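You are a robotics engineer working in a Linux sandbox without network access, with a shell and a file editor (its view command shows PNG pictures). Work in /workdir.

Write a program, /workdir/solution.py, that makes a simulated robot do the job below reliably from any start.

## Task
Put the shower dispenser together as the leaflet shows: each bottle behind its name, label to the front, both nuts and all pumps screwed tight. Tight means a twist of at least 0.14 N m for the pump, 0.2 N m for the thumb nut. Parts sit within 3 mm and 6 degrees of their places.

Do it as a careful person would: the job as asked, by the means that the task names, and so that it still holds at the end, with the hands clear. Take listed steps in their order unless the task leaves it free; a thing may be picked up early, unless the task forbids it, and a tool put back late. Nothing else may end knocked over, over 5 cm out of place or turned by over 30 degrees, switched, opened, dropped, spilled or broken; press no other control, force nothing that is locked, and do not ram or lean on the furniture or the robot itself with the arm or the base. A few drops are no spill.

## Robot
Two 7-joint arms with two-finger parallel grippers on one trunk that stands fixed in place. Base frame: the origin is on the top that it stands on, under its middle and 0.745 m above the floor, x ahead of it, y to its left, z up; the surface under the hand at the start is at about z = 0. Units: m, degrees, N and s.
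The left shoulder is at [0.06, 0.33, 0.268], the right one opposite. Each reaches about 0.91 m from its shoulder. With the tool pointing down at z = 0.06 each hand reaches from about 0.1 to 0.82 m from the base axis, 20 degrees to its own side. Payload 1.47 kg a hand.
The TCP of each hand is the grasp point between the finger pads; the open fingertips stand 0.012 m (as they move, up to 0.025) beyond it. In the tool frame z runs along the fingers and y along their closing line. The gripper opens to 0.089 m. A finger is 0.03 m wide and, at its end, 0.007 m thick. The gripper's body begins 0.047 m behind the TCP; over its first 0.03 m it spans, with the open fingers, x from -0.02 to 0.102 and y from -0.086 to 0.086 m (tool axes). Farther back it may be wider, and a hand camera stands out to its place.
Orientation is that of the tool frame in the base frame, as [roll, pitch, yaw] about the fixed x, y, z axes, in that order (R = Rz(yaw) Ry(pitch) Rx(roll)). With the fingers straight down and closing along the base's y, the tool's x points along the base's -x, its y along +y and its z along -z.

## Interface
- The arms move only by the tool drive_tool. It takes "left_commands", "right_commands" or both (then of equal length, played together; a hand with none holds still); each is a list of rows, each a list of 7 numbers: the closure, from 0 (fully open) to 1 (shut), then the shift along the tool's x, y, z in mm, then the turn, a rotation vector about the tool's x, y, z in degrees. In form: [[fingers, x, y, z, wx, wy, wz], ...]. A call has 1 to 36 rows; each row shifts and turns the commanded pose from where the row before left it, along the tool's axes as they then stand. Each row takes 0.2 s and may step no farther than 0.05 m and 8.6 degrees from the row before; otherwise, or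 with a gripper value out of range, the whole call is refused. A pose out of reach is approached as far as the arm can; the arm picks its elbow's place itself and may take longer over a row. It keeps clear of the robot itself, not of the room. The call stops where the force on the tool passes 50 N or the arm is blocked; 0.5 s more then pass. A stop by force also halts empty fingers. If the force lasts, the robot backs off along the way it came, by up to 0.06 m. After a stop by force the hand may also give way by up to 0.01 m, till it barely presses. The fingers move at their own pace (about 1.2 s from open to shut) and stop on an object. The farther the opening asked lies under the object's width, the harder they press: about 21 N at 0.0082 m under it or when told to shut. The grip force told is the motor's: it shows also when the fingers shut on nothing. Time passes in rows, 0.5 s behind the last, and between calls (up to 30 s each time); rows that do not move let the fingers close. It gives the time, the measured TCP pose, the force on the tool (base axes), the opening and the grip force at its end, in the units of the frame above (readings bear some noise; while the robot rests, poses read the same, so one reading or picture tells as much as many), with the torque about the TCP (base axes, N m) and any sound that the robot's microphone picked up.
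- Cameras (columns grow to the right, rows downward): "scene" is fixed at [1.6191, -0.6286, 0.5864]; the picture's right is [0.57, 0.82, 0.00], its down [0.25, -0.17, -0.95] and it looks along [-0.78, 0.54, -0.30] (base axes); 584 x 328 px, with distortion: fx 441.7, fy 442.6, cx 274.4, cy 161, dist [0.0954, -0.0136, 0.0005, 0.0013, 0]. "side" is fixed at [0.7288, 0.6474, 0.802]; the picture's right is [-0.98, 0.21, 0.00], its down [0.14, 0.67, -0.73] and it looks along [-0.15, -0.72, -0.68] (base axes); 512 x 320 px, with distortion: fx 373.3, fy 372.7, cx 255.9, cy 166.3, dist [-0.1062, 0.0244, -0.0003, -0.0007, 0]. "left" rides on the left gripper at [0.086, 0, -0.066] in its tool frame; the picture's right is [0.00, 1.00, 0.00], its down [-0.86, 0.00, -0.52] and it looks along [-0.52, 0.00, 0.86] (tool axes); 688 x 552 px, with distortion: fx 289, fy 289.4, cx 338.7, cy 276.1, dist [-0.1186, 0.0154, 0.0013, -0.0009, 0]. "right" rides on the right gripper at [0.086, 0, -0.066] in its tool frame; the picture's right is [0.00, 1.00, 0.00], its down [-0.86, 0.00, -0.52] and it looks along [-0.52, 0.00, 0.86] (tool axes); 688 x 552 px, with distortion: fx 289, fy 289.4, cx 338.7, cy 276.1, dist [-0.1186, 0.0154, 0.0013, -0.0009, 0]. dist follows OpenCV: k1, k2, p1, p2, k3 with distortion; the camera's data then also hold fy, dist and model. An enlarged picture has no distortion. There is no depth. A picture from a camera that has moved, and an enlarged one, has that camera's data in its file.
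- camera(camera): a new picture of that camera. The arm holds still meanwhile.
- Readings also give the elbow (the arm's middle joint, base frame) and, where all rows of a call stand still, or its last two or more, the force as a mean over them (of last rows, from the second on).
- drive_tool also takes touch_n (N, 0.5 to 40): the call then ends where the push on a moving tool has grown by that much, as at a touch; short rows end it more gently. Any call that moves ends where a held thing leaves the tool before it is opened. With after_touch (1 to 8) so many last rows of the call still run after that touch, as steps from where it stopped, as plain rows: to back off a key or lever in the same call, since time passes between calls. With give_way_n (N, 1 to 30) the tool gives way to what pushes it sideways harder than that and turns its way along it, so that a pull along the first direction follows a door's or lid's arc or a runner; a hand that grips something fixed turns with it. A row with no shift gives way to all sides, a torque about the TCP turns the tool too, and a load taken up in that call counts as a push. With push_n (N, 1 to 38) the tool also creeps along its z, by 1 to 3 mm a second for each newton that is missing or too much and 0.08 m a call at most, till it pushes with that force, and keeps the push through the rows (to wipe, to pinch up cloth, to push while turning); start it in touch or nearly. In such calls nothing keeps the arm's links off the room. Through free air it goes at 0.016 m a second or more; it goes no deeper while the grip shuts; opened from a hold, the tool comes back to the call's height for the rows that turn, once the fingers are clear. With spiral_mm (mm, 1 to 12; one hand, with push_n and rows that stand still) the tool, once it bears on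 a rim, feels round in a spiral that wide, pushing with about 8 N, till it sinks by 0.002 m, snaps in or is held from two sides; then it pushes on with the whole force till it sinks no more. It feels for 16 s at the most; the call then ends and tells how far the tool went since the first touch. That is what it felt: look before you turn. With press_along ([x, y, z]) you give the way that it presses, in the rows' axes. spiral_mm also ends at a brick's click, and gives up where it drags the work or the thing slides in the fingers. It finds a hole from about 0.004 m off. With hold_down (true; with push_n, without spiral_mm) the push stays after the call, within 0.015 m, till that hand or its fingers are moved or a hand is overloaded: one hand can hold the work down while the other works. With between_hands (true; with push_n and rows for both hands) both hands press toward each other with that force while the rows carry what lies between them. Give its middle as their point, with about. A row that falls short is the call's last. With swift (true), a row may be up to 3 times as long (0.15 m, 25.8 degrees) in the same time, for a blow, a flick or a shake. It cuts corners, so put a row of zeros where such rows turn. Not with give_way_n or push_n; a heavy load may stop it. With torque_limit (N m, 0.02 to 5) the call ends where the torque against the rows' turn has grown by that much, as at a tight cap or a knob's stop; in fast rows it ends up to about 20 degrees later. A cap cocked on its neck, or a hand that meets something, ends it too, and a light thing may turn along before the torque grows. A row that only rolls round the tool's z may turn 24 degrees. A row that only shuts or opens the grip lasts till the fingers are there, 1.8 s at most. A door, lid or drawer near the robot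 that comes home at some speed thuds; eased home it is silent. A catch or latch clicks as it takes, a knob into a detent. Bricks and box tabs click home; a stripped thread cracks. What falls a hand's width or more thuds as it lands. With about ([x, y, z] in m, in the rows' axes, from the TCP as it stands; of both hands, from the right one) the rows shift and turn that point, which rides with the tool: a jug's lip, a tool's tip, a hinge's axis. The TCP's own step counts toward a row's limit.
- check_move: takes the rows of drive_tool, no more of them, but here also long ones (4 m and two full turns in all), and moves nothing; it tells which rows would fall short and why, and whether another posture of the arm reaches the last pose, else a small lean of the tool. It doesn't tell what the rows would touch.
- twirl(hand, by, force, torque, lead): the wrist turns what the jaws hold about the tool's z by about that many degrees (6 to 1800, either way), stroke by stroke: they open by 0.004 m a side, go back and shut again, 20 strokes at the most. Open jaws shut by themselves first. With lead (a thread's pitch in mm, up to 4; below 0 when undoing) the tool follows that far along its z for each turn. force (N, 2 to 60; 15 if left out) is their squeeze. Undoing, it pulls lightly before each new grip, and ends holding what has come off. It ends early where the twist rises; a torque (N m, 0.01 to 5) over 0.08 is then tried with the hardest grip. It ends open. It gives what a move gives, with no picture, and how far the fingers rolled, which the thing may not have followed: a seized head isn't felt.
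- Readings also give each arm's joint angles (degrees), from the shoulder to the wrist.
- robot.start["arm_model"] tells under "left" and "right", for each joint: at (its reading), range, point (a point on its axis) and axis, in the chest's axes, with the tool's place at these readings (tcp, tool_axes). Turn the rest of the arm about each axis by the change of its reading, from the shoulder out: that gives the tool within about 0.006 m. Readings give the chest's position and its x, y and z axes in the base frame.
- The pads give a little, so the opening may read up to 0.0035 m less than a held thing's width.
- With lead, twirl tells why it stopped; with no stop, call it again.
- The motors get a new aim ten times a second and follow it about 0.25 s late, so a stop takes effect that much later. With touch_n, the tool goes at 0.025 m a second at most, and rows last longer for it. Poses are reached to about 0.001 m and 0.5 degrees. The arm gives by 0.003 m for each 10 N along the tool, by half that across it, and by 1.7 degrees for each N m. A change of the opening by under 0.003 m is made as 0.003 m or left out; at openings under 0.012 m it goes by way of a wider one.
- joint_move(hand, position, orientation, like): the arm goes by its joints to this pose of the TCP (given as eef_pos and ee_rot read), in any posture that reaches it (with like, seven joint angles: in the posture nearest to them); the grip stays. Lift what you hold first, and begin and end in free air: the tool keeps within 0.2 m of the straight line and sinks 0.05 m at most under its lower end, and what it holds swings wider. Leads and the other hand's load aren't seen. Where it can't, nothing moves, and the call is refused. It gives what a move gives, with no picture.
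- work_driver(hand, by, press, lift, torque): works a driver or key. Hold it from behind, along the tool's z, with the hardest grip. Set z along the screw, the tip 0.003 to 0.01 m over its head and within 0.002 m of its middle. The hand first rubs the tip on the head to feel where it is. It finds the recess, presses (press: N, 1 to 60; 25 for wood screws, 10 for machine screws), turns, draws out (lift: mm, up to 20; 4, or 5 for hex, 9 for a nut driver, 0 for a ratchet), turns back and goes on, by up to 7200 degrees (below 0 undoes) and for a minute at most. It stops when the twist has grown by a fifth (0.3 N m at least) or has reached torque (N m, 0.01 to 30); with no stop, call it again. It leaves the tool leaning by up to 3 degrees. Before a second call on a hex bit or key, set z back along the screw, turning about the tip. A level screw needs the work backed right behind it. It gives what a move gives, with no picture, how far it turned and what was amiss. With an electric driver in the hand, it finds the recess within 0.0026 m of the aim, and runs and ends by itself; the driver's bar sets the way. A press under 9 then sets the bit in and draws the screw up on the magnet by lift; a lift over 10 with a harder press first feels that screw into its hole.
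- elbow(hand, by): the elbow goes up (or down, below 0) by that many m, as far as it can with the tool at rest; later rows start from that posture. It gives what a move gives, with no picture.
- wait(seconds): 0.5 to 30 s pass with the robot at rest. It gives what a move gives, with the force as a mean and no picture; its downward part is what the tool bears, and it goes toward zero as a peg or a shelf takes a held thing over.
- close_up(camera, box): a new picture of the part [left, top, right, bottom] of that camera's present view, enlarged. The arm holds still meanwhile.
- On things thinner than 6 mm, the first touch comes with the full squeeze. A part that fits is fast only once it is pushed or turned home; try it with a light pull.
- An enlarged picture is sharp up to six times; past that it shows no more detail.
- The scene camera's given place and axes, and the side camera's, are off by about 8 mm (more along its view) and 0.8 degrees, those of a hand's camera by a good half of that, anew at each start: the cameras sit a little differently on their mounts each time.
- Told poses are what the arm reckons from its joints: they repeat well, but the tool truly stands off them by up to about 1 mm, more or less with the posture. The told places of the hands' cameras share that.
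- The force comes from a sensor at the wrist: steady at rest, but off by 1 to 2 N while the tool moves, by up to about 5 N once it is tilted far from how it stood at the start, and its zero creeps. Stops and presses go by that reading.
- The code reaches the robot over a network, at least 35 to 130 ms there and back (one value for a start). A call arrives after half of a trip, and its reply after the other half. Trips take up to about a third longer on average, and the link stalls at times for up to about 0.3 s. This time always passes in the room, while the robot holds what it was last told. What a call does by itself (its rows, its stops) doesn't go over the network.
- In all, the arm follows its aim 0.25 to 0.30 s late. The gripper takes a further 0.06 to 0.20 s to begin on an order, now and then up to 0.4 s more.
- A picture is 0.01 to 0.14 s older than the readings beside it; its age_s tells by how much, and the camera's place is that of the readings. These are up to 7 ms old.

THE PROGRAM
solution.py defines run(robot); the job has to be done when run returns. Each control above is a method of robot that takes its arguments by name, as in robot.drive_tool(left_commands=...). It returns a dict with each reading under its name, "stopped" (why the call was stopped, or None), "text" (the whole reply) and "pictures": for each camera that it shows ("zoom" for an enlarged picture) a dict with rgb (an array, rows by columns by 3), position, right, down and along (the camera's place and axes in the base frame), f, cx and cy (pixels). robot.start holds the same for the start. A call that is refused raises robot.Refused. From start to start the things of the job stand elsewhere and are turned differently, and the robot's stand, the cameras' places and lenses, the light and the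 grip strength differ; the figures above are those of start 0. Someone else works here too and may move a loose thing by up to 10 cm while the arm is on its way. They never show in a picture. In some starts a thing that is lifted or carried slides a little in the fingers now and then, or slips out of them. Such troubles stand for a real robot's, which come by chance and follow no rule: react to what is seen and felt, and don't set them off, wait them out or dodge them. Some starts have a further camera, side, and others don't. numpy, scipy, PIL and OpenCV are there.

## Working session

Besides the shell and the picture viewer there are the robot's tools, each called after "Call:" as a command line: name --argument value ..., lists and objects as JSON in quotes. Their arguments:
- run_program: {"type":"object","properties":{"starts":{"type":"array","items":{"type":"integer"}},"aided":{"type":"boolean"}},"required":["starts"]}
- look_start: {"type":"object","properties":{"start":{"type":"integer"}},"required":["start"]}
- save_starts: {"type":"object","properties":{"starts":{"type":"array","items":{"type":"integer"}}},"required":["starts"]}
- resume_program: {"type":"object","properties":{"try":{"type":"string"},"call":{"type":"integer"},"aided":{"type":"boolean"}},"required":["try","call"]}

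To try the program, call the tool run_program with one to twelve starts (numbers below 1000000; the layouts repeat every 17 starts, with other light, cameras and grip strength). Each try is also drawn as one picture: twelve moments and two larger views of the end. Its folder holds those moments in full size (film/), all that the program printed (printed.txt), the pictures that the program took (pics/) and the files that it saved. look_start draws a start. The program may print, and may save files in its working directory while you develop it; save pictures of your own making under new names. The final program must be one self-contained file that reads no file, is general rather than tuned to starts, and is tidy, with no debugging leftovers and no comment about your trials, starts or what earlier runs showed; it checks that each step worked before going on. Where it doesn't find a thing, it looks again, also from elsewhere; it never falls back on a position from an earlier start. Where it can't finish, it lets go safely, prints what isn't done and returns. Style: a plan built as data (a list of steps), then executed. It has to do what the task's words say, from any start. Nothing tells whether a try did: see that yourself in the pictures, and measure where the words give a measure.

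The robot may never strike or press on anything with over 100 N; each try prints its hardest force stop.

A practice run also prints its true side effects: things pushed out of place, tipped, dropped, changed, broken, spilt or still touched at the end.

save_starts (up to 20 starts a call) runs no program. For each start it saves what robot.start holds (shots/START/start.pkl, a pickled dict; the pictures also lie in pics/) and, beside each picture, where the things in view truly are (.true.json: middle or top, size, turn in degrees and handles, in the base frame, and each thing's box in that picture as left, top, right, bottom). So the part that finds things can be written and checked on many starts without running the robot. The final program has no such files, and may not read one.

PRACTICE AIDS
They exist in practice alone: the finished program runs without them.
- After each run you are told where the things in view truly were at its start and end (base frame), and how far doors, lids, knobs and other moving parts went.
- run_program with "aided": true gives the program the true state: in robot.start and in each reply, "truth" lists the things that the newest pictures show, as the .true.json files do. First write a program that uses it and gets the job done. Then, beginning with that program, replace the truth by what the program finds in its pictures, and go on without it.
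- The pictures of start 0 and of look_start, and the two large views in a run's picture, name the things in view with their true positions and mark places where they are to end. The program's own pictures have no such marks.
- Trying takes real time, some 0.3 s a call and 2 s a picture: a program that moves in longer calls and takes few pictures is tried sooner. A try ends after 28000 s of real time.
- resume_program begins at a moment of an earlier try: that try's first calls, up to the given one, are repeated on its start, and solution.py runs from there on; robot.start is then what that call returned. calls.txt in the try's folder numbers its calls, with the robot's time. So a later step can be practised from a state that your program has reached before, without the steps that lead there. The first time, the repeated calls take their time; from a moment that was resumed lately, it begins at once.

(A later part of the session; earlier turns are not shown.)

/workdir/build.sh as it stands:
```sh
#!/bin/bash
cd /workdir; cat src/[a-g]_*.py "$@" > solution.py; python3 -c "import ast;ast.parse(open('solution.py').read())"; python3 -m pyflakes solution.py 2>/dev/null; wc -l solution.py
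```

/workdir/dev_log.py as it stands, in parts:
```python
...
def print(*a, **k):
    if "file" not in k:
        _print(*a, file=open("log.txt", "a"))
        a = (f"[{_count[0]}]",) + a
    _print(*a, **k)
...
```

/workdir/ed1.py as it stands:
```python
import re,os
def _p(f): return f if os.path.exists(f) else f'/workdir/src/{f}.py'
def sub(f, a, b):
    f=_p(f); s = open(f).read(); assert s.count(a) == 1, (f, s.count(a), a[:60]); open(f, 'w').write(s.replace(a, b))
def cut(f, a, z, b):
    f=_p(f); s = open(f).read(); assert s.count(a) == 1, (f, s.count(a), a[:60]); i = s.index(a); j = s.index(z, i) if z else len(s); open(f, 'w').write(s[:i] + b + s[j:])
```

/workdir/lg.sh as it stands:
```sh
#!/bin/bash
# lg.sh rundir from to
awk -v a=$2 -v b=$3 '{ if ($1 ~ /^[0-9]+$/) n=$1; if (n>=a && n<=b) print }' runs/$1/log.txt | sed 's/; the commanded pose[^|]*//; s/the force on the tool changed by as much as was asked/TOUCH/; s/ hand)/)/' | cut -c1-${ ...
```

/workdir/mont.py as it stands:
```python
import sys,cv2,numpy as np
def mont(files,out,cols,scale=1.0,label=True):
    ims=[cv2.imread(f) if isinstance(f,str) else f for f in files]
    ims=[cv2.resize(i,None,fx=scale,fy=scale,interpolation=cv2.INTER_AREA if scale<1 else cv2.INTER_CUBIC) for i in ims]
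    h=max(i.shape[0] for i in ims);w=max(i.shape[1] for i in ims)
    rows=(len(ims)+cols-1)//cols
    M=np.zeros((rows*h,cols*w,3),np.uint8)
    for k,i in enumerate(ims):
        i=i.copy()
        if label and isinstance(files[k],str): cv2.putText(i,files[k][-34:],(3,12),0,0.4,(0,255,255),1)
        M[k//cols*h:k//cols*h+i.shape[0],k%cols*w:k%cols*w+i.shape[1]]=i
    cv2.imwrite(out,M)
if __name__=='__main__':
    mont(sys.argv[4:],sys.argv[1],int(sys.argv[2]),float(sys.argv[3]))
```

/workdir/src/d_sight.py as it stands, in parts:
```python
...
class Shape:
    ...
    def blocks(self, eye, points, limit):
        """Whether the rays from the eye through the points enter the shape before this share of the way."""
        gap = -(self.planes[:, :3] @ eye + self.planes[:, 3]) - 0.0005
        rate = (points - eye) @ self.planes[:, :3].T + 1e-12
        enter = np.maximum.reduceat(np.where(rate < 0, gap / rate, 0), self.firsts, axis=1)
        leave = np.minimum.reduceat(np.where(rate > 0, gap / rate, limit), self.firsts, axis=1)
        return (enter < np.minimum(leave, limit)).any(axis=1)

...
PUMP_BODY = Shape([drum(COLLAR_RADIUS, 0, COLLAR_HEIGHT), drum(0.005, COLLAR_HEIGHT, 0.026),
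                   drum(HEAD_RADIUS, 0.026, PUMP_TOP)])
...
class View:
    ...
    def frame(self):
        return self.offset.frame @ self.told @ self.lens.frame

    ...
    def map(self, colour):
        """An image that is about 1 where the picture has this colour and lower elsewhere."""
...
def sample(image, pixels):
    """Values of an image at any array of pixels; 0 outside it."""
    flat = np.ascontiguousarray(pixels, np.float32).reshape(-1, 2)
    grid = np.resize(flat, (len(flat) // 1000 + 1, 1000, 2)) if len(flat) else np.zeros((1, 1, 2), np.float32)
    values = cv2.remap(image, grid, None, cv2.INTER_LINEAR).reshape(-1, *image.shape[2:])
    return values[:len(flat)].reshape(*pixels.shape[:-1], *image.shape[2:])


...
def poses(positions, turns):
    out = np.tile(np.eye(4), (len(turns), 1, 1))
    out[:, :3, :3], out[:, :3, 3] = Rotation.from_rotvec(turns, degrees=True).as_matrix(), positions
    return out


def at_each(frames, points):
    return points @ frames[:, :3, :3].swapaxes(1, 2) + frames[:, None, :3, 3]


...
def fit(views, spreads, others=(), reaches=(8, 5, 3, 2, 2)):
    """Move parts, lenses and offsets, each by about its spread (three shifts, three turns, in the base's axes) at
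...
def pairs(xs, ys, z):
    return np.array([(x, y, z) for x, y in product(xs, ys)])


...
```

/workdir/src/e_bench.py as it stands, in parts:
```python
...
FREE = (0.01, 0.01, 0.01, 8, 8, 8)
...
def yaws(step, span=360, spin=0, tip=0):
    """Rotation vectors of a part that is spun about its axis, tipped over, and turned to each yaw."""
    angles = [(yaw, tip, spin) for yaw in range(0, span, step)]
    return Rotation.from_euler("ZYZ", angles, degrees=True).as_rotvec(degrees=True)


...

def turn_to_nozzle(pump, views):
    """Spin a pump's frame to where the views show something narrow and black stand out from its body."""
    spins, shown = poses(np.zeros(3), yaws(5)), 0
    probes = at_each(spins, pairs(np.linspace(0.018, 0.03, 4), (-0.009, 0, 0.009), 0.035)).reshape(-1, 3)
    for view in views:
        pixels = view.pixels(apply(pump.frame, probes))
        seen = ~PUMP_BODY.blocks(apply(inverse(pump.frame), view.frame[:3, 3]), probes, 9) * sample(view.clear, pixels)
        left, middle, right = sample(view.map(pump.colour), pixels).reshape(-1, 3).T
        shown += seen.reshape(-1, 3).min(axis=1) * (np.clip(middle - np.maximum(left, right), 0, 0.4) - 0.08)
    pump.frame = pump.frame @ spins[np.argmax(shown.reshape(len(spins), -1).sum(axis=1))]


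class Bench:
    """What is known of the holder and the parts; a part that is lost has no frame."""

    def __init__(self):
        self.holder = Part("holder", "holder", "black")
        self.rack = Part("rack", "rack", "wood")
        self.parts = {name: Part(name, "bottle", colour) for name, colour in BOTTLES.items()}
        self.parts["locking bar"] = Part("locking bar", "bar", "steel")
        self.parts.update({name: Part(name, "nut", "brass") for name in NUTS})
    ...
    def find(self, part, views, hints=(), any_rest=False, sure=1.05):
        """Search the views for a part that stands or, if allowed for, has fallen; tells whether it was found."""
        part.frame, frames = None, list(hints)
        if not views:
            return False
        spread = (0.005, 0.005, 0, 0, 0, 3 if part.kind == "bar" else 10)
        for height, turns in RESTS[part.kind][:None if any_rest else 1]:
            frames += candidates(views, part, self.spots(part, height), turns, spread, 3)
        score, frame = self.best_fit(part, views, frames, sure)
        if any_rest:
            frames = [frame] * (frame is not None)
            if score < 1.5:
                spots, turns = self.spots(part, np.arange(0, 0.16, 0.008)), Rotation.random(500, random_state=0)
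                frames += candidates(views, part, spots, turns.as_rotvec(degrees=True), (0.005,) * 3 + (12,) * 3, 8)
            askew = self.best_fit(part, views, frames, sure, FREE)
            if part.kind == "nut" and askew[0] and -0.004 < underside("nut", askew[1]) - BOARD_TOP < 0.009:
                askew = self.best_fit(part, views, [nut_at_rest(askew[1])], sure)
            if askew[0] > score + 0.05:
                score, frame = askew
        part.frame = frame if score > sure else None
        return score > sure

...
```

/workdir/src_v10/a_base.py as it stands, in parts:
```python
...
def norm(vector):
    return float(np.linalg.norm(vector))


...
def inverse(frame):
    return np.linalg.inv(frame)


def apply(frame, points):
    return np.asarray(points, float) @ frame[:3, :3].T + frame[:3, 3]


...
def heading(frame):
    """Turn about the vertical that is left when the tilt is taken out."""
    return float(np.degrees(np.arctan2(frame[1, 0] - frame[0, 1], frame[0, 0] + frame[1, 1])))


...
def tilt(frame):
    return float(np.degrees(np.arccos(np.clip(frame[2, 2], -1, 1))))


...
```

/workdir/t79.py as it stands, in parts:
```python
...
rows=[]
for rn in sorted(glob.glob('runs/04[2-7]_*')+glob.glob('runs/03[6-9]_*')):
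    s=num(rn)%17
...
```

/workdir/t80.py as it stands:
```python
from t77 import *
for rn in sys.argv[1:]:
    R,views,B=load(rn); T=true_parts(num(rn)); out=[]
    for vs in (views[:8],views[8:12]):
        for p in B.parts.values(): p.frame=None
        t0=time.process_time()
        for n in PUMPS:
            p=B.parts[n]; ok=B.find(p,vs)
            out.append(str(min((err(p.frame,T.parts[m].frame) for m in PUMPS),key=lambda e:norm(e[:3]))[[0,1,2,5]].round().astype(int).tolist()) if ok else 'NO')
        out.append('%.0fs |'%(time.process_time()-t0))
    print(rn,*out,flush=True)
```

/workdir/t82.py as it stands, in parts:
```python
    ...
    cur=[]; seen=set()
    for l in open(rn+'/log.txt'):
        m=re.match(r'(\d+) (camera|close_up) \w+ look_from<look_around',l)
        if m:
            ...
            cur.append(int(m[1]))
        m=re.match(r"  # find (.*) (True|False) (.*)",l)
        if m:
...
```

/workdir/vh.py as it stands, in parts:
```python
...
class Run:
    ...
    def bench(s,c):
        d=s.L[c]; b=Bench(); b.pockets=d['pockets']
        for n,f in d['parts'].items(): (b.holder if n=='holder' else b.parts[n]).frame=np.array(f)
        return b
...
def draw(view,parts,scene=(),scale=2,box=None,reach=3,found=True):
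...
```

View /workdir/v/u.png

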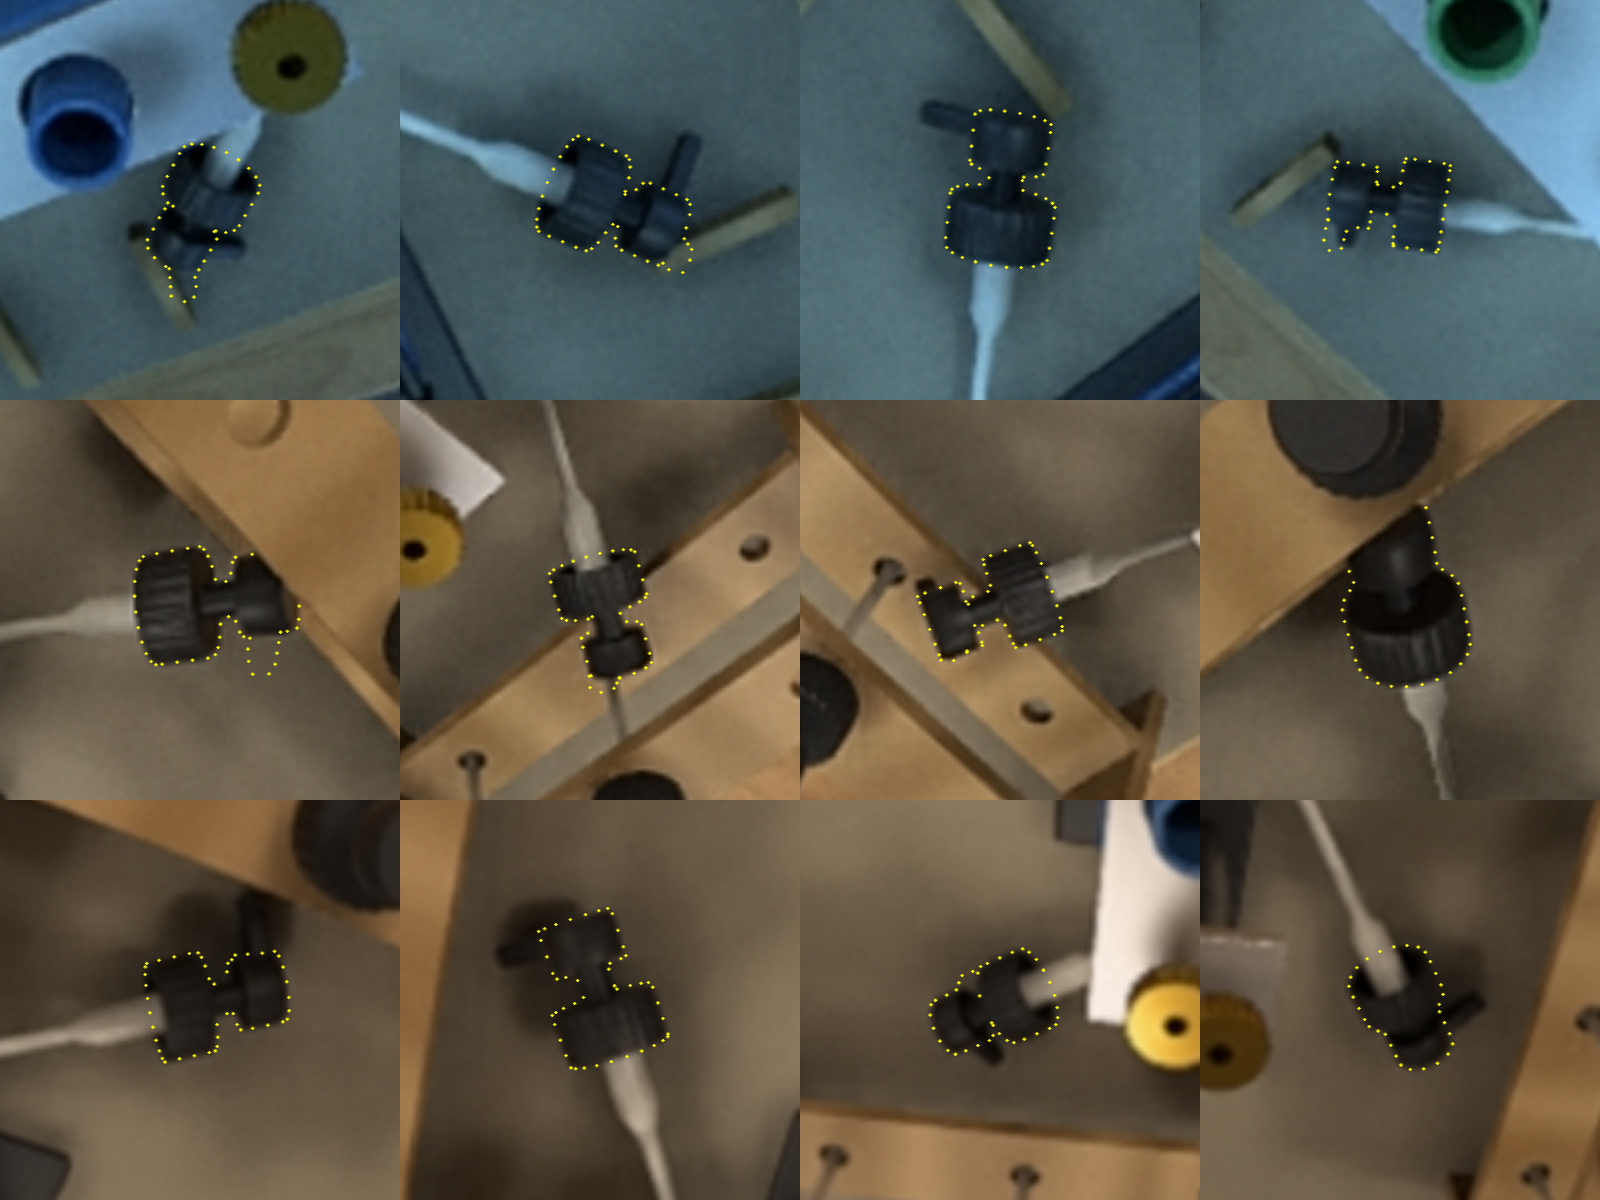

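```bash
cd /workdir; python - <<'E'
from ed1 import *
cut('e_bench','def turn_to_nozzle','class Bench','''def turn_to_nozzle(pump, views):
    """Spin a pump's frame to where the views show something narrow and black stand out from its body."""
    spins, shown = poses(np.zeros(3), yaws(5)), 0
    probes = at_each(spins, pairs(np.linspace(0.018, 0.03, 4), (0,), 0.035))
    for view in views:
        eye, pixels = apply(inverse(pump.frame), view.frame[:3, 3]), view.pixels(apply(pump.frame, probes))
        aside = (pixels[:, -1:] - pixels[:, :1]) @ [[0, 1], [-1, 0]]
        aside *= 0.008 * view.focal / norm(eye) / (np.linalg.norm(aside, axis=2, keepdims=True) + 1e-9)
        left, middle, right = (sample(view.map(pump.colour), pixels + side * aside) for side in (-1, 0, 1))
        seen = ~PUMP_BODY.blocks(eye, probes.reshape(-1, 3), 9).reshape(middle.shape) * sample(view.clear, pixels)
        shown += seen * (np.clip(middle - np.maximum(left, right), 0, 0.3) + 0.2 * np.clip(middle - 0.45, -0.15, 0.2))
    pump.frame = pump.frame @ spins[np.argmax(shown.sum(axis=1))]


''')
E
cat > t84.py <<'E'
"""nozzle scan on every logged find of a fallen pump (wide and zoom), against the logged pose"""
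from t11 import *
for rn in sorted(glob.glob('runs/03[6-9]_*')+glob.glob('runs/04*')):
    s=rn[5:]
    if len(glob.glob(rn+'/pics/*'))<50 or not os.path.exists(rn+'/log.txt'): continue
    cur=[]; out=[]; R=None
    for l in open(rn+'/log.txt'):
        m=re.match(r'(\d+) (camera|close_up) \w+ (look_from<)?look_around',l)
        if m:
            if m[2]=='close_up': cur.pop()
            cur.append(int(m[1]))
        m=re.match(r"  # find (.*) (True|False) (.*)",l)
        if m:
            if 'pump' in m[1] and m[2]=='True' and len(cur)>1 and cur[0]>60:
                R=R or Run(s); nxt=[k for k in R.L if k>cur[-1]]
                if nxt and m[1] in R.L[nxt[0]]['parts']:
                    p=R.bench(nxt[0]).parts[m[1]]; f=p.frame
                    try: vs=[R.view(c) for c in cur]
                    except Exception: cur=[]; continue
                    m0=fit(vs,{replace(p):FREE}); turn_to_nozzle(p,vs); e=heading(inverse(f)@p.frame); m1=fit(vs,{p:FREE}); R._v={}
                    out.append(f"{cur[-1]}:{tilt(f):.0f}:{e:.0f}"+(f"({list(m0.values())[0]:.2f}>{list(m1.values())[0]:.2f})" if abs(e)>12 else ''))
            cur=[]
    if out: print(s,*out,flush=True)
E
(python t84.py > /tmp/a2.txt 2>&1 & (python t77.py 0; python t77.py 1) > /tmp/a1.txt 2>&1; wait); cat /tmp/a2.txt; grep -o "[-0-9]*/[-0-9]* " /tmp/a1.txt | tr '/' '\n' | tr -d ' -' | sort -n | uniq -c
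```

```text
036_start19 216:0:5 228:2:5
036_start23 230:0:-0 243:0:5
036_start4 337:0:5 349:0:-5
043_start63 223:60:-5 237:60:5 260:89:-5 272:89:-5 289:88:-5 301:88:0 321:89:0 334:90:0 367:0:5 377:0:5 420:89:0 433:89:-15(0.59>0.56) 464:0:-5 475:0:0 518:91:5 530:91:10 553:89:5 566:89:-10 597:0:-5 609:0:-5
043_start64 205:112:-0 225:111:5 237:113:5 262:89:0 276:89:0 308:0:-0 320:0:5
043_start66 587:61:-5 600:61:-10 622:89:0 634:88:5 668:0:-5 680:0:0 967:17:-5 979:17:-5 993:17:-5 1005:17:-5 1019:17:-5 1032:17:-5 1046:17:-5 1059:17:-5 1072:17:-5 1084:17:-5 1098:17:-5 1111:17:-5
043_start67 270:90:0 283:90:5 303:89:15(0.77>0.77) 316:87:5 349:13:5 361:13:-0 429:95:-0 438:94:0 455:94:0 461:95:-0 477:95:5 484:95:0 506:95:-0 513:95:0 530:95:-0 536:95:0 549:95:5 556:95:-0
043_start69 395:63:-0 407:64:-45(0.44>0.47) 420:65:-5 432:65:-40(0.42>0.46) 446:65:-5 458:65:-45(0.42>0.46) 471:65:-5 483:64:-50(0.42>0.47) 497:65:-5 509:65:-45(0.42>0.47) 522:65:0 534:65:-50(0.43>0.46)
043_start78 601:89:0 614:89:5 636:89:5 648:90:5 681:11:-5 693:12:5 741:12:-0 753:12:5
045_start109 77:5:-125(0.82>0.74)
046_start111 255:0:-0 267:0:5
    124 0
    176 5
```

```bash
cd /workdir; cat > t83.py <<'E'
from t11 import *
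from mont import mont
ims=[]
for s,c in (('043_start69',407),('045_start109',77)):
    R=Run(s); z='zoom' in R.L[c]['cams']; cs=[k for k in R.L if k<=c and ('zoom' in R.L[k]['cams'])==z][-4:]; B=R.bench(min(k for k in R.L if k>c)); vs=[R.view(k) for k in cs]
    name=[re.match(r'  # find (pump .)',l)[1] for l in os.popen(f'./lg.sh {s} {c} {c}') if '# find pump' in l][0]; p=B.parts[name]
    turn_to_nozzle(p,vs)
    ims+=[draw(v,[p],B.scene,2 if z else 4,400,found=False) for v in vs]
mont(ims,'v/u.png',4)
E
python t83.py; (python t80.py 047_start97 046_start114 > /tmp/a0.txt 2>&1 & python t80.py 036_start23 044_start63 > /tmp/a1.txt 2>&1; wait); cat /tmp/a0.txt /tmp/a1.txt
```

```text
047_start97 [1, 0, 0, -1] [1, 0, 0, -1] [1, 0, 0, 0] 12s | [0, 0, 0, 1] NO NO 6s |
046_start114 [1, 0, 0, 0] [1, 0, 0, 0] NO 12s | [1, 0, 0, 1] [0, 1, 1, 0] [0, 1, 0, 0] 5s |
036_start23 [1, 1, 0, -1] [1, 0, 1, -1] [0, 1, 1, -1] 13s | [1, 1, 1, 1] [0, 1, 1, 0] [0, 1, 1, 0] 5s |
044_start63 [2, 0, 1, 0] [1, 1, 1, -1] [2, 0, 1, -1] 12s | [1, 0, 1, 0] [1, 1, 1, 0] [0, 1, 1, 0] 7s |
```

View /workdir/v/u.png

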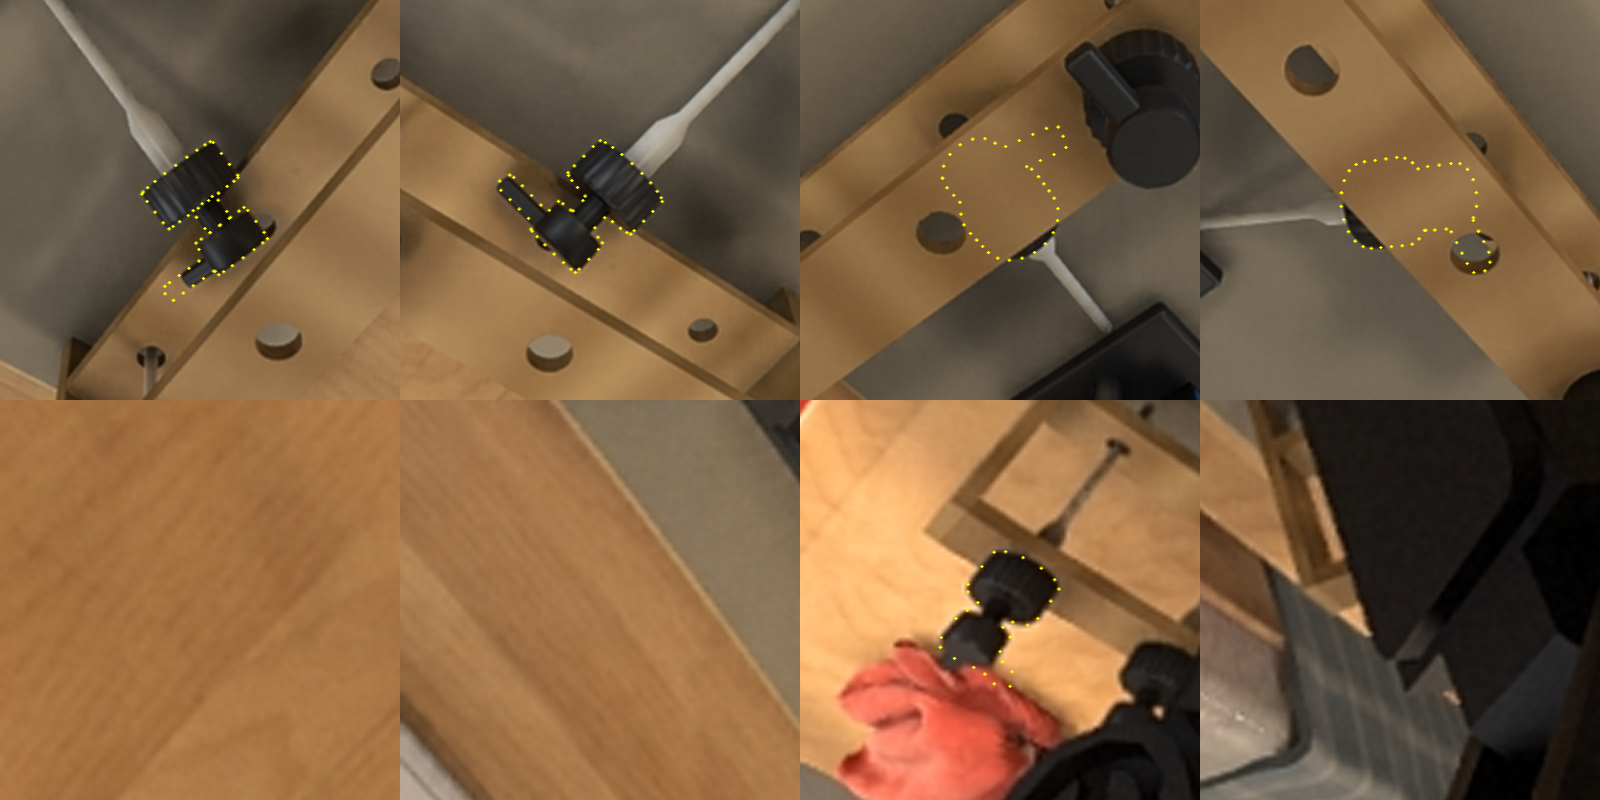

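```bash
cd /workdir; python - <<'E'
from ed1 import *
sub('e_bench','''turns, spread, 3)
''','''turns, spread, 3 if any_rest else 6)
''')
E
(python t80.py 047_start97 > /tmp/a0.txt 2>&1 & python t80.py 046_start114 > /tmp/a1.txt 2>&1; wait); cat /tmp/a0.txt /tmp/a1.txt; ./build.sh dev_log.py; python -c "print([(s,s%17) for s in range(120,140)])"
```

```text
047_start97 [1, 0, 0, -1] [1, 0, 0, 0] [1, 0, 0, -1] 13s | [0, 0, 0, 1] NO NO 7s |
046_start114 [1, 0, 0, -1] [1, 0, 0, 0] [1, 0, 0, 0] 12s | [1, 0, 0, 1] [0, 1, 0, 0] [0, 1, 0, 0] 7s |
2106 solution.py
[(120, 1), (121, 2), (122, 3), (123, 4), (124, 5), (125, 6), (126, 7), (127, 8), (128, 9), (129, 10), (130, 11), (131, 12), (132, 13), (133, 14), (134, 15), (135, 16), (136, 0), (137, 1), (138, 2), (139, 3)]
```

Call:
run_program --starts '[114,97,125,131,134,129,128,122]'

```text
start 114: the program ran to its end; ended at 860 s after 421 calls; force stops 0; side effects: none; picture: runs/048_start114/film.png
truly, at the start (base frame, m): shampoo bottle middle [0.281, -0.181, 0.075], turned 78.0 degrees; shower gel bottle middle [0.243, -0.052, 0.075], turned 43.0 degrees; hand soap bottle middle [0.286, -0.28, 0.075], turned 49.0 degrees; locking bar middle [0.513, -0.06, 0.024], turned 45.0 degrees; pump middle [0.695, 0.15, 0.091], turned 135.0 degrees; pump middle [0.642, 0.203, 0.091], turned 135.0 degrees; pump middle [0.588, 0.256, 0.091], turned 135.0 degrees; thumb nut middle [0.643, 0.078, 0.017], turned 45.0 degrees; thumb nut middle [0.587, 0.134, 0.017], turned 45.0 degrees; shower dispenser leaflet middle [0.305, 0.327, 0.133], turned 42.0 degrees; dispenser holder middle [0.414, 0.039, 0.077], turned 45.0 degrees; beige work board middle [0.445, 0.007, 0.061], turned 45.0 degrees
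truly, at the end (base frame, m): shampoo bottle middle [0.365, -0.01, 0.087], turned 43.0 degrees; shower gel bottle middle [0.414, 0.039, 0.087], turned 43.0 degrees; hand soap bottle middle [0.464, 0.088, 0.087], turned 43.0 degrees; locking bar middle [0.413, 0.039, 0.129], turned 45.0 degrees; pump middle [0.469, 0.083, 0.11], turned 47.0 degrees; pump middle [0.419, 0.034, 0.11], turned 45.0 degrees; pump middle [0.37, -0.016, 0.11], turned 45.0 degrees; thumb nut middle [0.501, 0.125, 0.14], turned 127.0 degrees; thumb nut middle [0.328, -0.047, 0.14], turned 111.0 degrees; shower dispenser leaflet middle [0.305, 0.327, 0.133], turned 42.0 degrees
[421] The dispenser is put together.
[421] real time 1860 cpu 71 turned [2246, 2239, 718, 718, 719]

start 97: the program ran to its end; ended at 923 s after 452 calls; force stops 0; side effects: none; picture: runs/048_start97/film.png
truly, at the start (base frame, m): shampoo bottle middle [0.281, -0.181, 0.075], turned 78.0 degrees; shower gel bottle middle [0.243, -0.052, 0.075], turned 43.0 degrees; hand soap bottle middle [0.286, -0.28, 0.075], turned 49.0 degrees; locking bar middle [0.513, -0.06, 0.024], turned 45.0 degrees; pump middle [0.695, 0.15, 0.091], turned 135.0 degrees; pump middle [0.642, 0.203, 0.091], turned 135.0 degrees; pump middle [0.588, 0.256, 0.091], turned 135.0 degrees; thumb nut middle [0.643, 0.078, 0.017], turned 45.0 degrees; thumb nut middle [0.587, 0.134, 0.017], turned 45.0 degrees; shower dispenser leaflet middle [0.305, 0.327, 0.133], turned 42.0 degrees; dispenser holder middle [0.414, 0.039, 0.077], turned 45.0 degrees; beige work board middle [0.445, 0.007, 0.061], turned 45.0 degrees
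truly, at the end (base frame, m): shampoo bottle middle [0.364, -0.01, 0.087], turned 43.0 degrees; shower gel bottle middle [0.414, 0.039, 0.087], turned 43.0 degrees; hand soap bottle middle [0.464, 0.089, 0.087], turned 43.0 degrees; locking bar middle [0.413, 0.04, 0.129], turned 45.0 degrees; pump middle [0.469, 0.084, 0.11], turned 48.0 degrees; pump middle [0.419, 0.034, 0.11], turned 45.0 degrees; pump middle [0.369, -0.015, 0.11], turned 44.0 degrees; thumb nut middle [0.327, -0.047, 0.14], turned 80.0 degrees; thumb nut middle [0.5, 0.125, 0.14], turned 111.0 degrees; shower dispenser leaflet middle [0.305, 0.327, 0.133], turned 42.0 degrees
[124] set thumb nut 1 on its thread: the left hand did not arrive (stopped in row 4 (left hand): the held thing left the tool; the commanded pose is now the measured one)
[452] The dispenser is put together.
[452] real time 1877 cpu 79 turned [2280, 2279, 717, 721, 717]

start 125: the program ran to its end; ended at 865 s after 416 calls; force stops 0; side effects: none; picture: runs/048_start125/film.png
truly, at the start (base frame, m): shampoo bottle middle [0.263, -0.175, 0.075], turned 51.0 degrees; shower gel bottle middle [0.221, -0.064, 0.075], turned 56.0 degrees; hand soap bottle middle [0.286, -0.28, 0.075], turned 49.0 degrees; locking bar middle [0.513, -0.06, 0.024], turned 45.0 degrees; pump middle [0.695, 0.15, 0.091], turned 135.0 degrees; pump middle [0.642, 0.203, 0.091], turned 135.0 degrees; pump middle [0.588, 0.256, 0.091], turned 135.0 degrees; thumb nut middle [0.644, 0.093, 0.017], turned 11.0 degrees; thumb nut middle [0.587, 0.134, 0.017], turned 45.0 degrees; shower dispenser leaflet middle [0.269, 0.297, 0.133], turned 67.0 degrees; dispenser holder middle [0.414, 0.039, 0.077], turned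 45.0 degrees; beige work board middle [0.445, 0.007, 0.061], turned 45.0 degrees
truly, at the end (base frame, m): shampoo bottle middle [0.365, -0.011, 0.087], turned 43.0 degrees; shower gel bottle middle [0.414, 0.039, 0.087], turned 43.0 degrees; hand soap bottle middle [0.464, 0.089, 0.087], turned 43.0 degrees; locking bar middle [0.414, 0.039, 0.129], turned 45.0 degrees; pump middle [0.469, 0.084, 0.11], turned 47.0 degrees; pump middle [0.42, 0.034, 0.11], turned 46.0 degrees; pump middle [0.37, -0.016, 0.11], turned 45.0 degrees; thumb nut middle [0.5, 0.125, 0.14], turned 63.0 degrees; thumb nut middle [0.328, -0.047, 0.14], turned 81.0 degrees; shower dispenser leaflet middle [0.269, 0.297, 0.133], turned 67.0 degrees
[416] The dispenser is put together.
[416] real time 1807 cpu 71 turned [2255, 2240, 717, 718, 717]

start 131: the program ran to its end; ended at 876 s after 417 calls; force stops 0; side effects: none; picture: runs/048_start131/film.png
truly, at the start (base frame, m): shampoo bottle middle [0.281, -0.181, 0.075], turned 78.0 degrees; shower gel bottle middle [0.243, -0.052, 0.075], turned 43.0 degrees; hand soap bottle middle [0.286, -0.28, 0.075], turned 49.0 degrees; locking bar middle [0.513, -0.06, 0.024], turned 45.0 degrees; pump middle [0.695, 0.15, 0.091], turned 135.0 degrees; pump middle [0.642, 0.203, 0.091], turned 135.0 degrees; pump middle [0.588, 0.256, 0.091], turned 135.0 degrees; thumb nut middle [0.643, 0.078, 0.017], turned 45.0 degrees; thumb nut middle [0.587, 0.134, 0.017], turned 45.0 degrees; shower dispenser leaflet middle [0.305, 0.327, 0.133], turned 42.0 degrees; dispenser holder middle [0.414, 0.039, 0.077], turned 45.0 degrees; beige work board middle [0.445, 0.007, 0.061], turned 45.0 degrees
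truly, at the end (base frame, m): shampoo bottle middle [0.364, -0.01, 0.087], turned 43.0 degrees; shower gel bottle middle [0.414, 0.039, 0.087], turned 43.0 degrees; hand soap bottle middle [0.463, 0.089, 0.087], turned 43.0 degrees; locking bar middle [0.414, 0.04, 0.129], turned 45.0 degrees; pump middle [0.468, 0.084, 0.11], turned 46.0 degrees; pump middle [0.419, 0.034, 0.11], turned 46.0 degrees; pump middle [0.369, -0.015, 0.11], turned 47.0 degrees; thumb nut middle [0.5, 0.126, 0.14], turned 132.0 degrees; thumb nut middle [0.327, -0.047, 0.14], turned 88.0 degrees; shower dispenser leaflet middle [0.305, 0.327, 0.133], turned 42.0 degrees
[417] The dispenser is put together.
[417] real time 1859 cpu 72 turned [2269, 2285, 718, 717, 718]

start 134: the program ran to its end; ended at 882 s after 411 calls; force stops 0; side effects: none; picture: runs/048_start134/film.png
truly, at the start (base frame, m): shampoo bottle middle [0.671, -0.161, 0.075], turned 141.0 degrees; shower gel bottle middle [0.566, -0.184, 0.075], turned 127.0 degrees; hand soap bottle middle [0.775, -0.138, 0.075], turned 139.0 degrees; locking bar middle [0.555, 0.089, 0.024], turned 135.0 degrees; pump middle [0.345, 0.27, 0.091], turned -135.0 degrees; pump middle [0.292, 0.217, 0.091], turned -135.0 degrees; pump middle [0.239, 0.164, 0.091], turned -135.0 degrees; thumb nut middle [0.429, 0.225, 0.017], turned 180.0 degrees; thumb nut middle [0.361, 0.163, 0.017], turned 135.0 degrees; shower dispenser leaflet middle [0.271, -0.186, 0.076], turned 135.0 degrees; dispenser holder middle [0.456, -0.011, 0.077], turned 135.0 degrees; beige work board middle [0.488, 0.021, 0.061], turned 135.0 degrees
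truly, at the end (base frame, m): shampoo bottle middle [0.506, -0.06, 0.087], turned 133.0 degrees; shower gel bottle middle [0.456, -0.01, 0.087], turned 133.0 degrees; hand soap bottle middle [0.407, 0.039, 0.087], turned 133.0 degrees; locking bar middle [0.458, -0.01, 0.129], turned 135.0 degrees; pump middle [0.412, 0.044, 0.11], turned 136.0 degrees; pump middle [0.461, -0.005, 0.11], turned 137.0 degrees; pump middle [0.511, -0.055, 0.11], turned 136.0 degrees; thumb nut middle [0.543, -0.097, 0.14], turned 122.0 degrees; thumb nut middle [0.37, 0.076, 0.14], turned 128.0 degrees; shower dispenser leaflet middle [0.271, -0.186, 0.076], turned 135.0 degrees
[411] The dispenser is put together.
[411] real time 1811 cpu 80 turned [2254, 2248, 717, 716, 718]

start 129: the program ran to its end; ended at 859 s after 408 calls; force stops 0; side effects: none; picture: runs/048_start129/film.png
truly, at the start (base frame, m): shampoo bottle middle [0.517, -0.303, 0.075], turned -30.0 degrees; shower gel bottle middle [0.42, -0.23, 0.075], turned 82.0 degrees; hand soap bottle middle [0.614, -0.325, 0.075], turned -132.0 degrees; locking bar middle [0.605, -0.03, 0.024], turned 90.0 degrees; pump middle [0.585, 0.247, 0.091], turned -180.0 degrees; pump middle [0.51, 0.247, 0.091], turned -180.0 degrees; pump middle [0.435, 0.247, 0.091], turned -180.0 degrees; thumb nut middle [0.597, 0.179, 0.017], turned 99.0 degrees; thumb nut middle [0.538, 0.163, 0.017], turned 162.0 degrees; dispenser holder middle [0.465, -0.03, 0.077], turned 90.0 degrees; shower dispenser leaflet middle [0.193, 0.028, 0.133], turned 82.0 degrees; beige work board middle [0.51, -0.03, 0.061], turned 90.0 degrees
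truly, at the end (base frame, m): shampoo bottle middle [0.465, -0.1, 0.087], turned 88.0 degrees; shower gel bottle middle [0.465, -0.03, 0.087], turned 88.0 degrees; hand soap bottle middle [0.465, 0.04, 0.087], turned 88.0 degrees; locking bar middle [0.465, -0.029, 0.129], turned 90.0 degrees; pump middle [0.472, 0.04, 0.11], turned 92.0 degrees; pump middle [0.472, -0.03, 0.11], turned 90.0 degrees; pump middle [0.472, -0.1, 0.11], turned 91.0 degrees; thumb nut middle [0.465, 0.092, 0.14], turned 99.0 degrees; thumb nut middle [0.465, -0.152, 0.14], turned -104.0 degrees; shower dispenser leaflet middle [0.193, 0.028, 0.133], turned 82.0 degrees
[408] The dispenser is put together.
[408] real time 1695 cpu 72 turned [2261, 2257, 717, 718, 717]

start 128: the program ran to its end; ended at 949 s after 468 calls; force stops 0; side effects: none; picture: runs/048_start128/film.png
truly, at the start (base frame, m): shampoo bottle middle [0.51, -0.238, 0.075], turned 96.0 degrees; shower gel bottle middle [0.42, -0.18, 0.075], turned 82.0 degrees; hand soap bottle middle [0.6, -0.296, 0.075], turned 94.0 degrees; locking bar middle [0.605, 0.02, 0.024], turned 90.0 degrees; pump middle [0.585, 0.297, 0.091], turned -180.0 degrees; pump middle [0.51, 0.297, 0.091], turned -180.0 degrees; pump middle [0.435, 0.297, 0.091], turned -180.0 degrees; thumb nut middle [0.6, 0.21, 0.017], turned 90.0 degrees; thumb nut middle [0.52, 0.21, 0.017], turned 90.0 degrees; shower dispenser leaflet middle [0.197, 0.035, 0.133], turned 94.0 degrees; dispenser holder middle [0.465, 0.02, 0.077], turned 90.0 degrees; beige work board middle [0.51, 0.02, 0.061], turned 90.0 degrees
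truly, at the end (base frame, m): shampoo bottle middle [0.465, -0.05, 0.087], turned 88.0 degrees; shower gel bottle middle [0.465, 0.02, 0.087], turned 88.0 degrees; hand soap bottle middle [0.465, 0.09, 0.087], turned 88.0 degrees; locking bar middle [0.466, 0.02, 0.129], turned 90.0 degrees; pump middle [0.473, 0.09, 0.11], turned 90.0 degrees; pump middle [0.472, 0.021, 0.11], turned 95.0 degrees; pump middle [0.472, -0.05, 0.11], turned 89.0 degrees; thumb nut middle [0.465, -0.102, 0.14], turned -41.0 degrees; thumb nut middle [0.465, 0.142, 0.14], turned 109.0 degrees; shower dispenser leaflet middle [0.199, 0.036, 0.133], turned 93.0 degrees
[64] stand the shampoo bottle behind its name: the right hand did not arrive (stopped in row 4 (right hand): the held thing left the tool; the commanded pose is now the measured one)
[146] NOTE heard: thud | stopped in row 18 (left hand): the held thing left the tool; the commanded pose is now the measured one
[146] set thumb nut 1 on its thread: the left hand did not arrive (stopped in row 18 (left hand): the held thing left the tool; the commanded pose is now the measured one)
[468] The dispenser is put together.
[468] real time 1914 cpu 86 turned [2268, 2251, 720, 717, 719]

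start 122: the program ran to its end; ended at 873 s after 423 calls; force stops 0; side effects: none; picture: runs/048_start122/film.png
truly, at the start (base frame, m): shampoo bottle middle [0.56, -0.288, 0.075], turned 96.0 degrees; shower gel bottle middle [0.483, -0.245, 0.075], turned -31.0 degrees; hand soap bottle middle [0.637, -0.327, 0.075], turned -9.0 degrees; locking bar middle [0.655, -0.03, 0.024], turned 90.0 degrees; pump middle [0.635, 0.247, 0.091], turned -180.0 degrees; pump middle [0.56, 0.247, 0.091], turned -180.0 degrees; pump middle [0.485, 0.247, 0.091], turned -180.0 degrees; thumb nut middle [0.618, 0.149, 0.017], turned -155.0 degrees; thumb nut middle [0.57, 0.16, 0.017], turned 90.0 degrees; dispenser holder middle [0.515, -0.03, 0.077], turned 90.0 degrees; red t-shirt middle [0.54, 0.786, 0.028], its own corners (two of the hem, then the upper outer ends) [[0.603, 0.768, 0.002], [0.574, 0.855, 0.002], [0.544, 0.882, 0.001], [0.584, 0.704, 0.001]], the middle of its top edge [0.44, 0.807, 0.002], 20% lying open; shower dispenser leaflet middle [0.22, -0.016, 0.133], turned 84.0 degrees; beige work board middle [0.56, -0.03, 0.061], turned 90.0 degrees
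truly, at the end (base frame, m): shampoo bottle middle [0.515, -0.1, 0.087], turned 88.0 degrees; shower gel bottle middle [0.515, -0.03, 0.087], turned 88.0 degrees; hand soap bottle middle [0.515, 0.04, 0.087], turned 88.0 degrees; locking bar middle [0.515, -0.031, 0.129], turned 90.0 degrees; pump middle [0.522, 0.04, 0.11], turned 92.0 degrees; pump middle [0.522, -0.03, 0.11], turned 91.0 degrees; pump middle [0.522, -0.1, 0.11], turned 92.0 degrees; thumb nut middle [0.515, -0.152, 0.14], turned 117.0 degrees; thumb nut middle [0.515, 0.092, 0.14], turned 105.0 degrees
[423] The dispenser is put together.
[423] real time 1976 cpu 70 turned [2253, 2274, 718, 718, 717]
```

```bash
cd /workdir; cp -r src src_v11; for r in runs/048_*; do echo -n "$r "; awk '/STEP look the work/{on=1} on && /# recheck/{ for(i=1;i<=NF;i++) if ($i ~ /^0\.[0-9]+$/ || $i=="1.0") {printf "%s ", $i; break} } END{print ""}' $r/log.txt; done; cat t50.py; grep -c "leant" runs/048_*/log.txt
```

```text
runs/048_start114 0.91 0.83 0.91 0.92 0.89 0.86 0.89 0.91 0.86 
runs/048_start122 0.87 0.84 0.9 0.89 0.94 0.9 0.93 0.86 0.87 
runs/048_start125 0.87 0.81 0.91 0.91 0.9 0.86 0.91 0.89 0.89 
runs/048_start128 0.94 0.81 0.89 0.86 0.82 0.89 0.88 0.85 0.87 
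runs/048_start129 0.95 0.81 0.92 0.9 0.87 0.89 0.86 0.84 0.88 
runs/048_start131 0.94 0.85 0.92 0.9 0.88 0.84 0.91 0.88 0.85 
runs/048_start134 0.93 0.76 0.87 0.9 0.84 0.84 0.85 0.86 0.85 
runs/048_start97 0.92 0.84 0.94 0.89 0.91 0.91 0.86 0.88 0.88 
import re,glob,sys,numpy as np
rows=[];grips={}
for f in sorted(glob.glob('runs/*/log.txt')):
    L=open(f).read().split('\n')
    g=[float(m.group(1)) for l in L for m in [re.search(r'op 0\.0[234]\d* ([\d.]+) j',l)] if m and float(m.group(1))>12]
    if g: grips[f.split('/')[1].split('start')[1]]=round(float(np.median(g)),1)
    for i,l in enumerate(L):
        if "'torque_limit': 0.17" in l and 'torque grew' in l:
            n=L[i+1]; n2=L[i+2]; p=L[i-1]
            M=lambda s: float(re.search(r'M \[[^,]*,[^,]*, ([-\d.]+)\]',s).group(1))
            try: rows.append((f.split('/')[1],l.split()[2],M(n),M(p),M(n2),float(re.search(r'op [\d.]+ ([\d.]+)',n).group(1))))
            except Exception as e: pass
        elif "'torque_limit': 0.17" in l: print('no stop',f,l[:150])
rows.sort(key=lambda r:r[2])
for r in rows[:14]: print(r)
print(len(rows), np.percentile([r[2] for r in rows],[0,5,25,50,75,100]))
print(sorted(grips.items(), key=lambda k:k[1]))
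runs/048_start114/log.txt:0
runs/048_start122/log.txt:0
runs/048_start125/log.txt:0
runs/048_start128/log.txt:0
runs/048_start129/log.txt:0
runs/048_start131/log.txt:0
runs/048_start134/log.txt:0
runs/048_start97/log.txt:0
```

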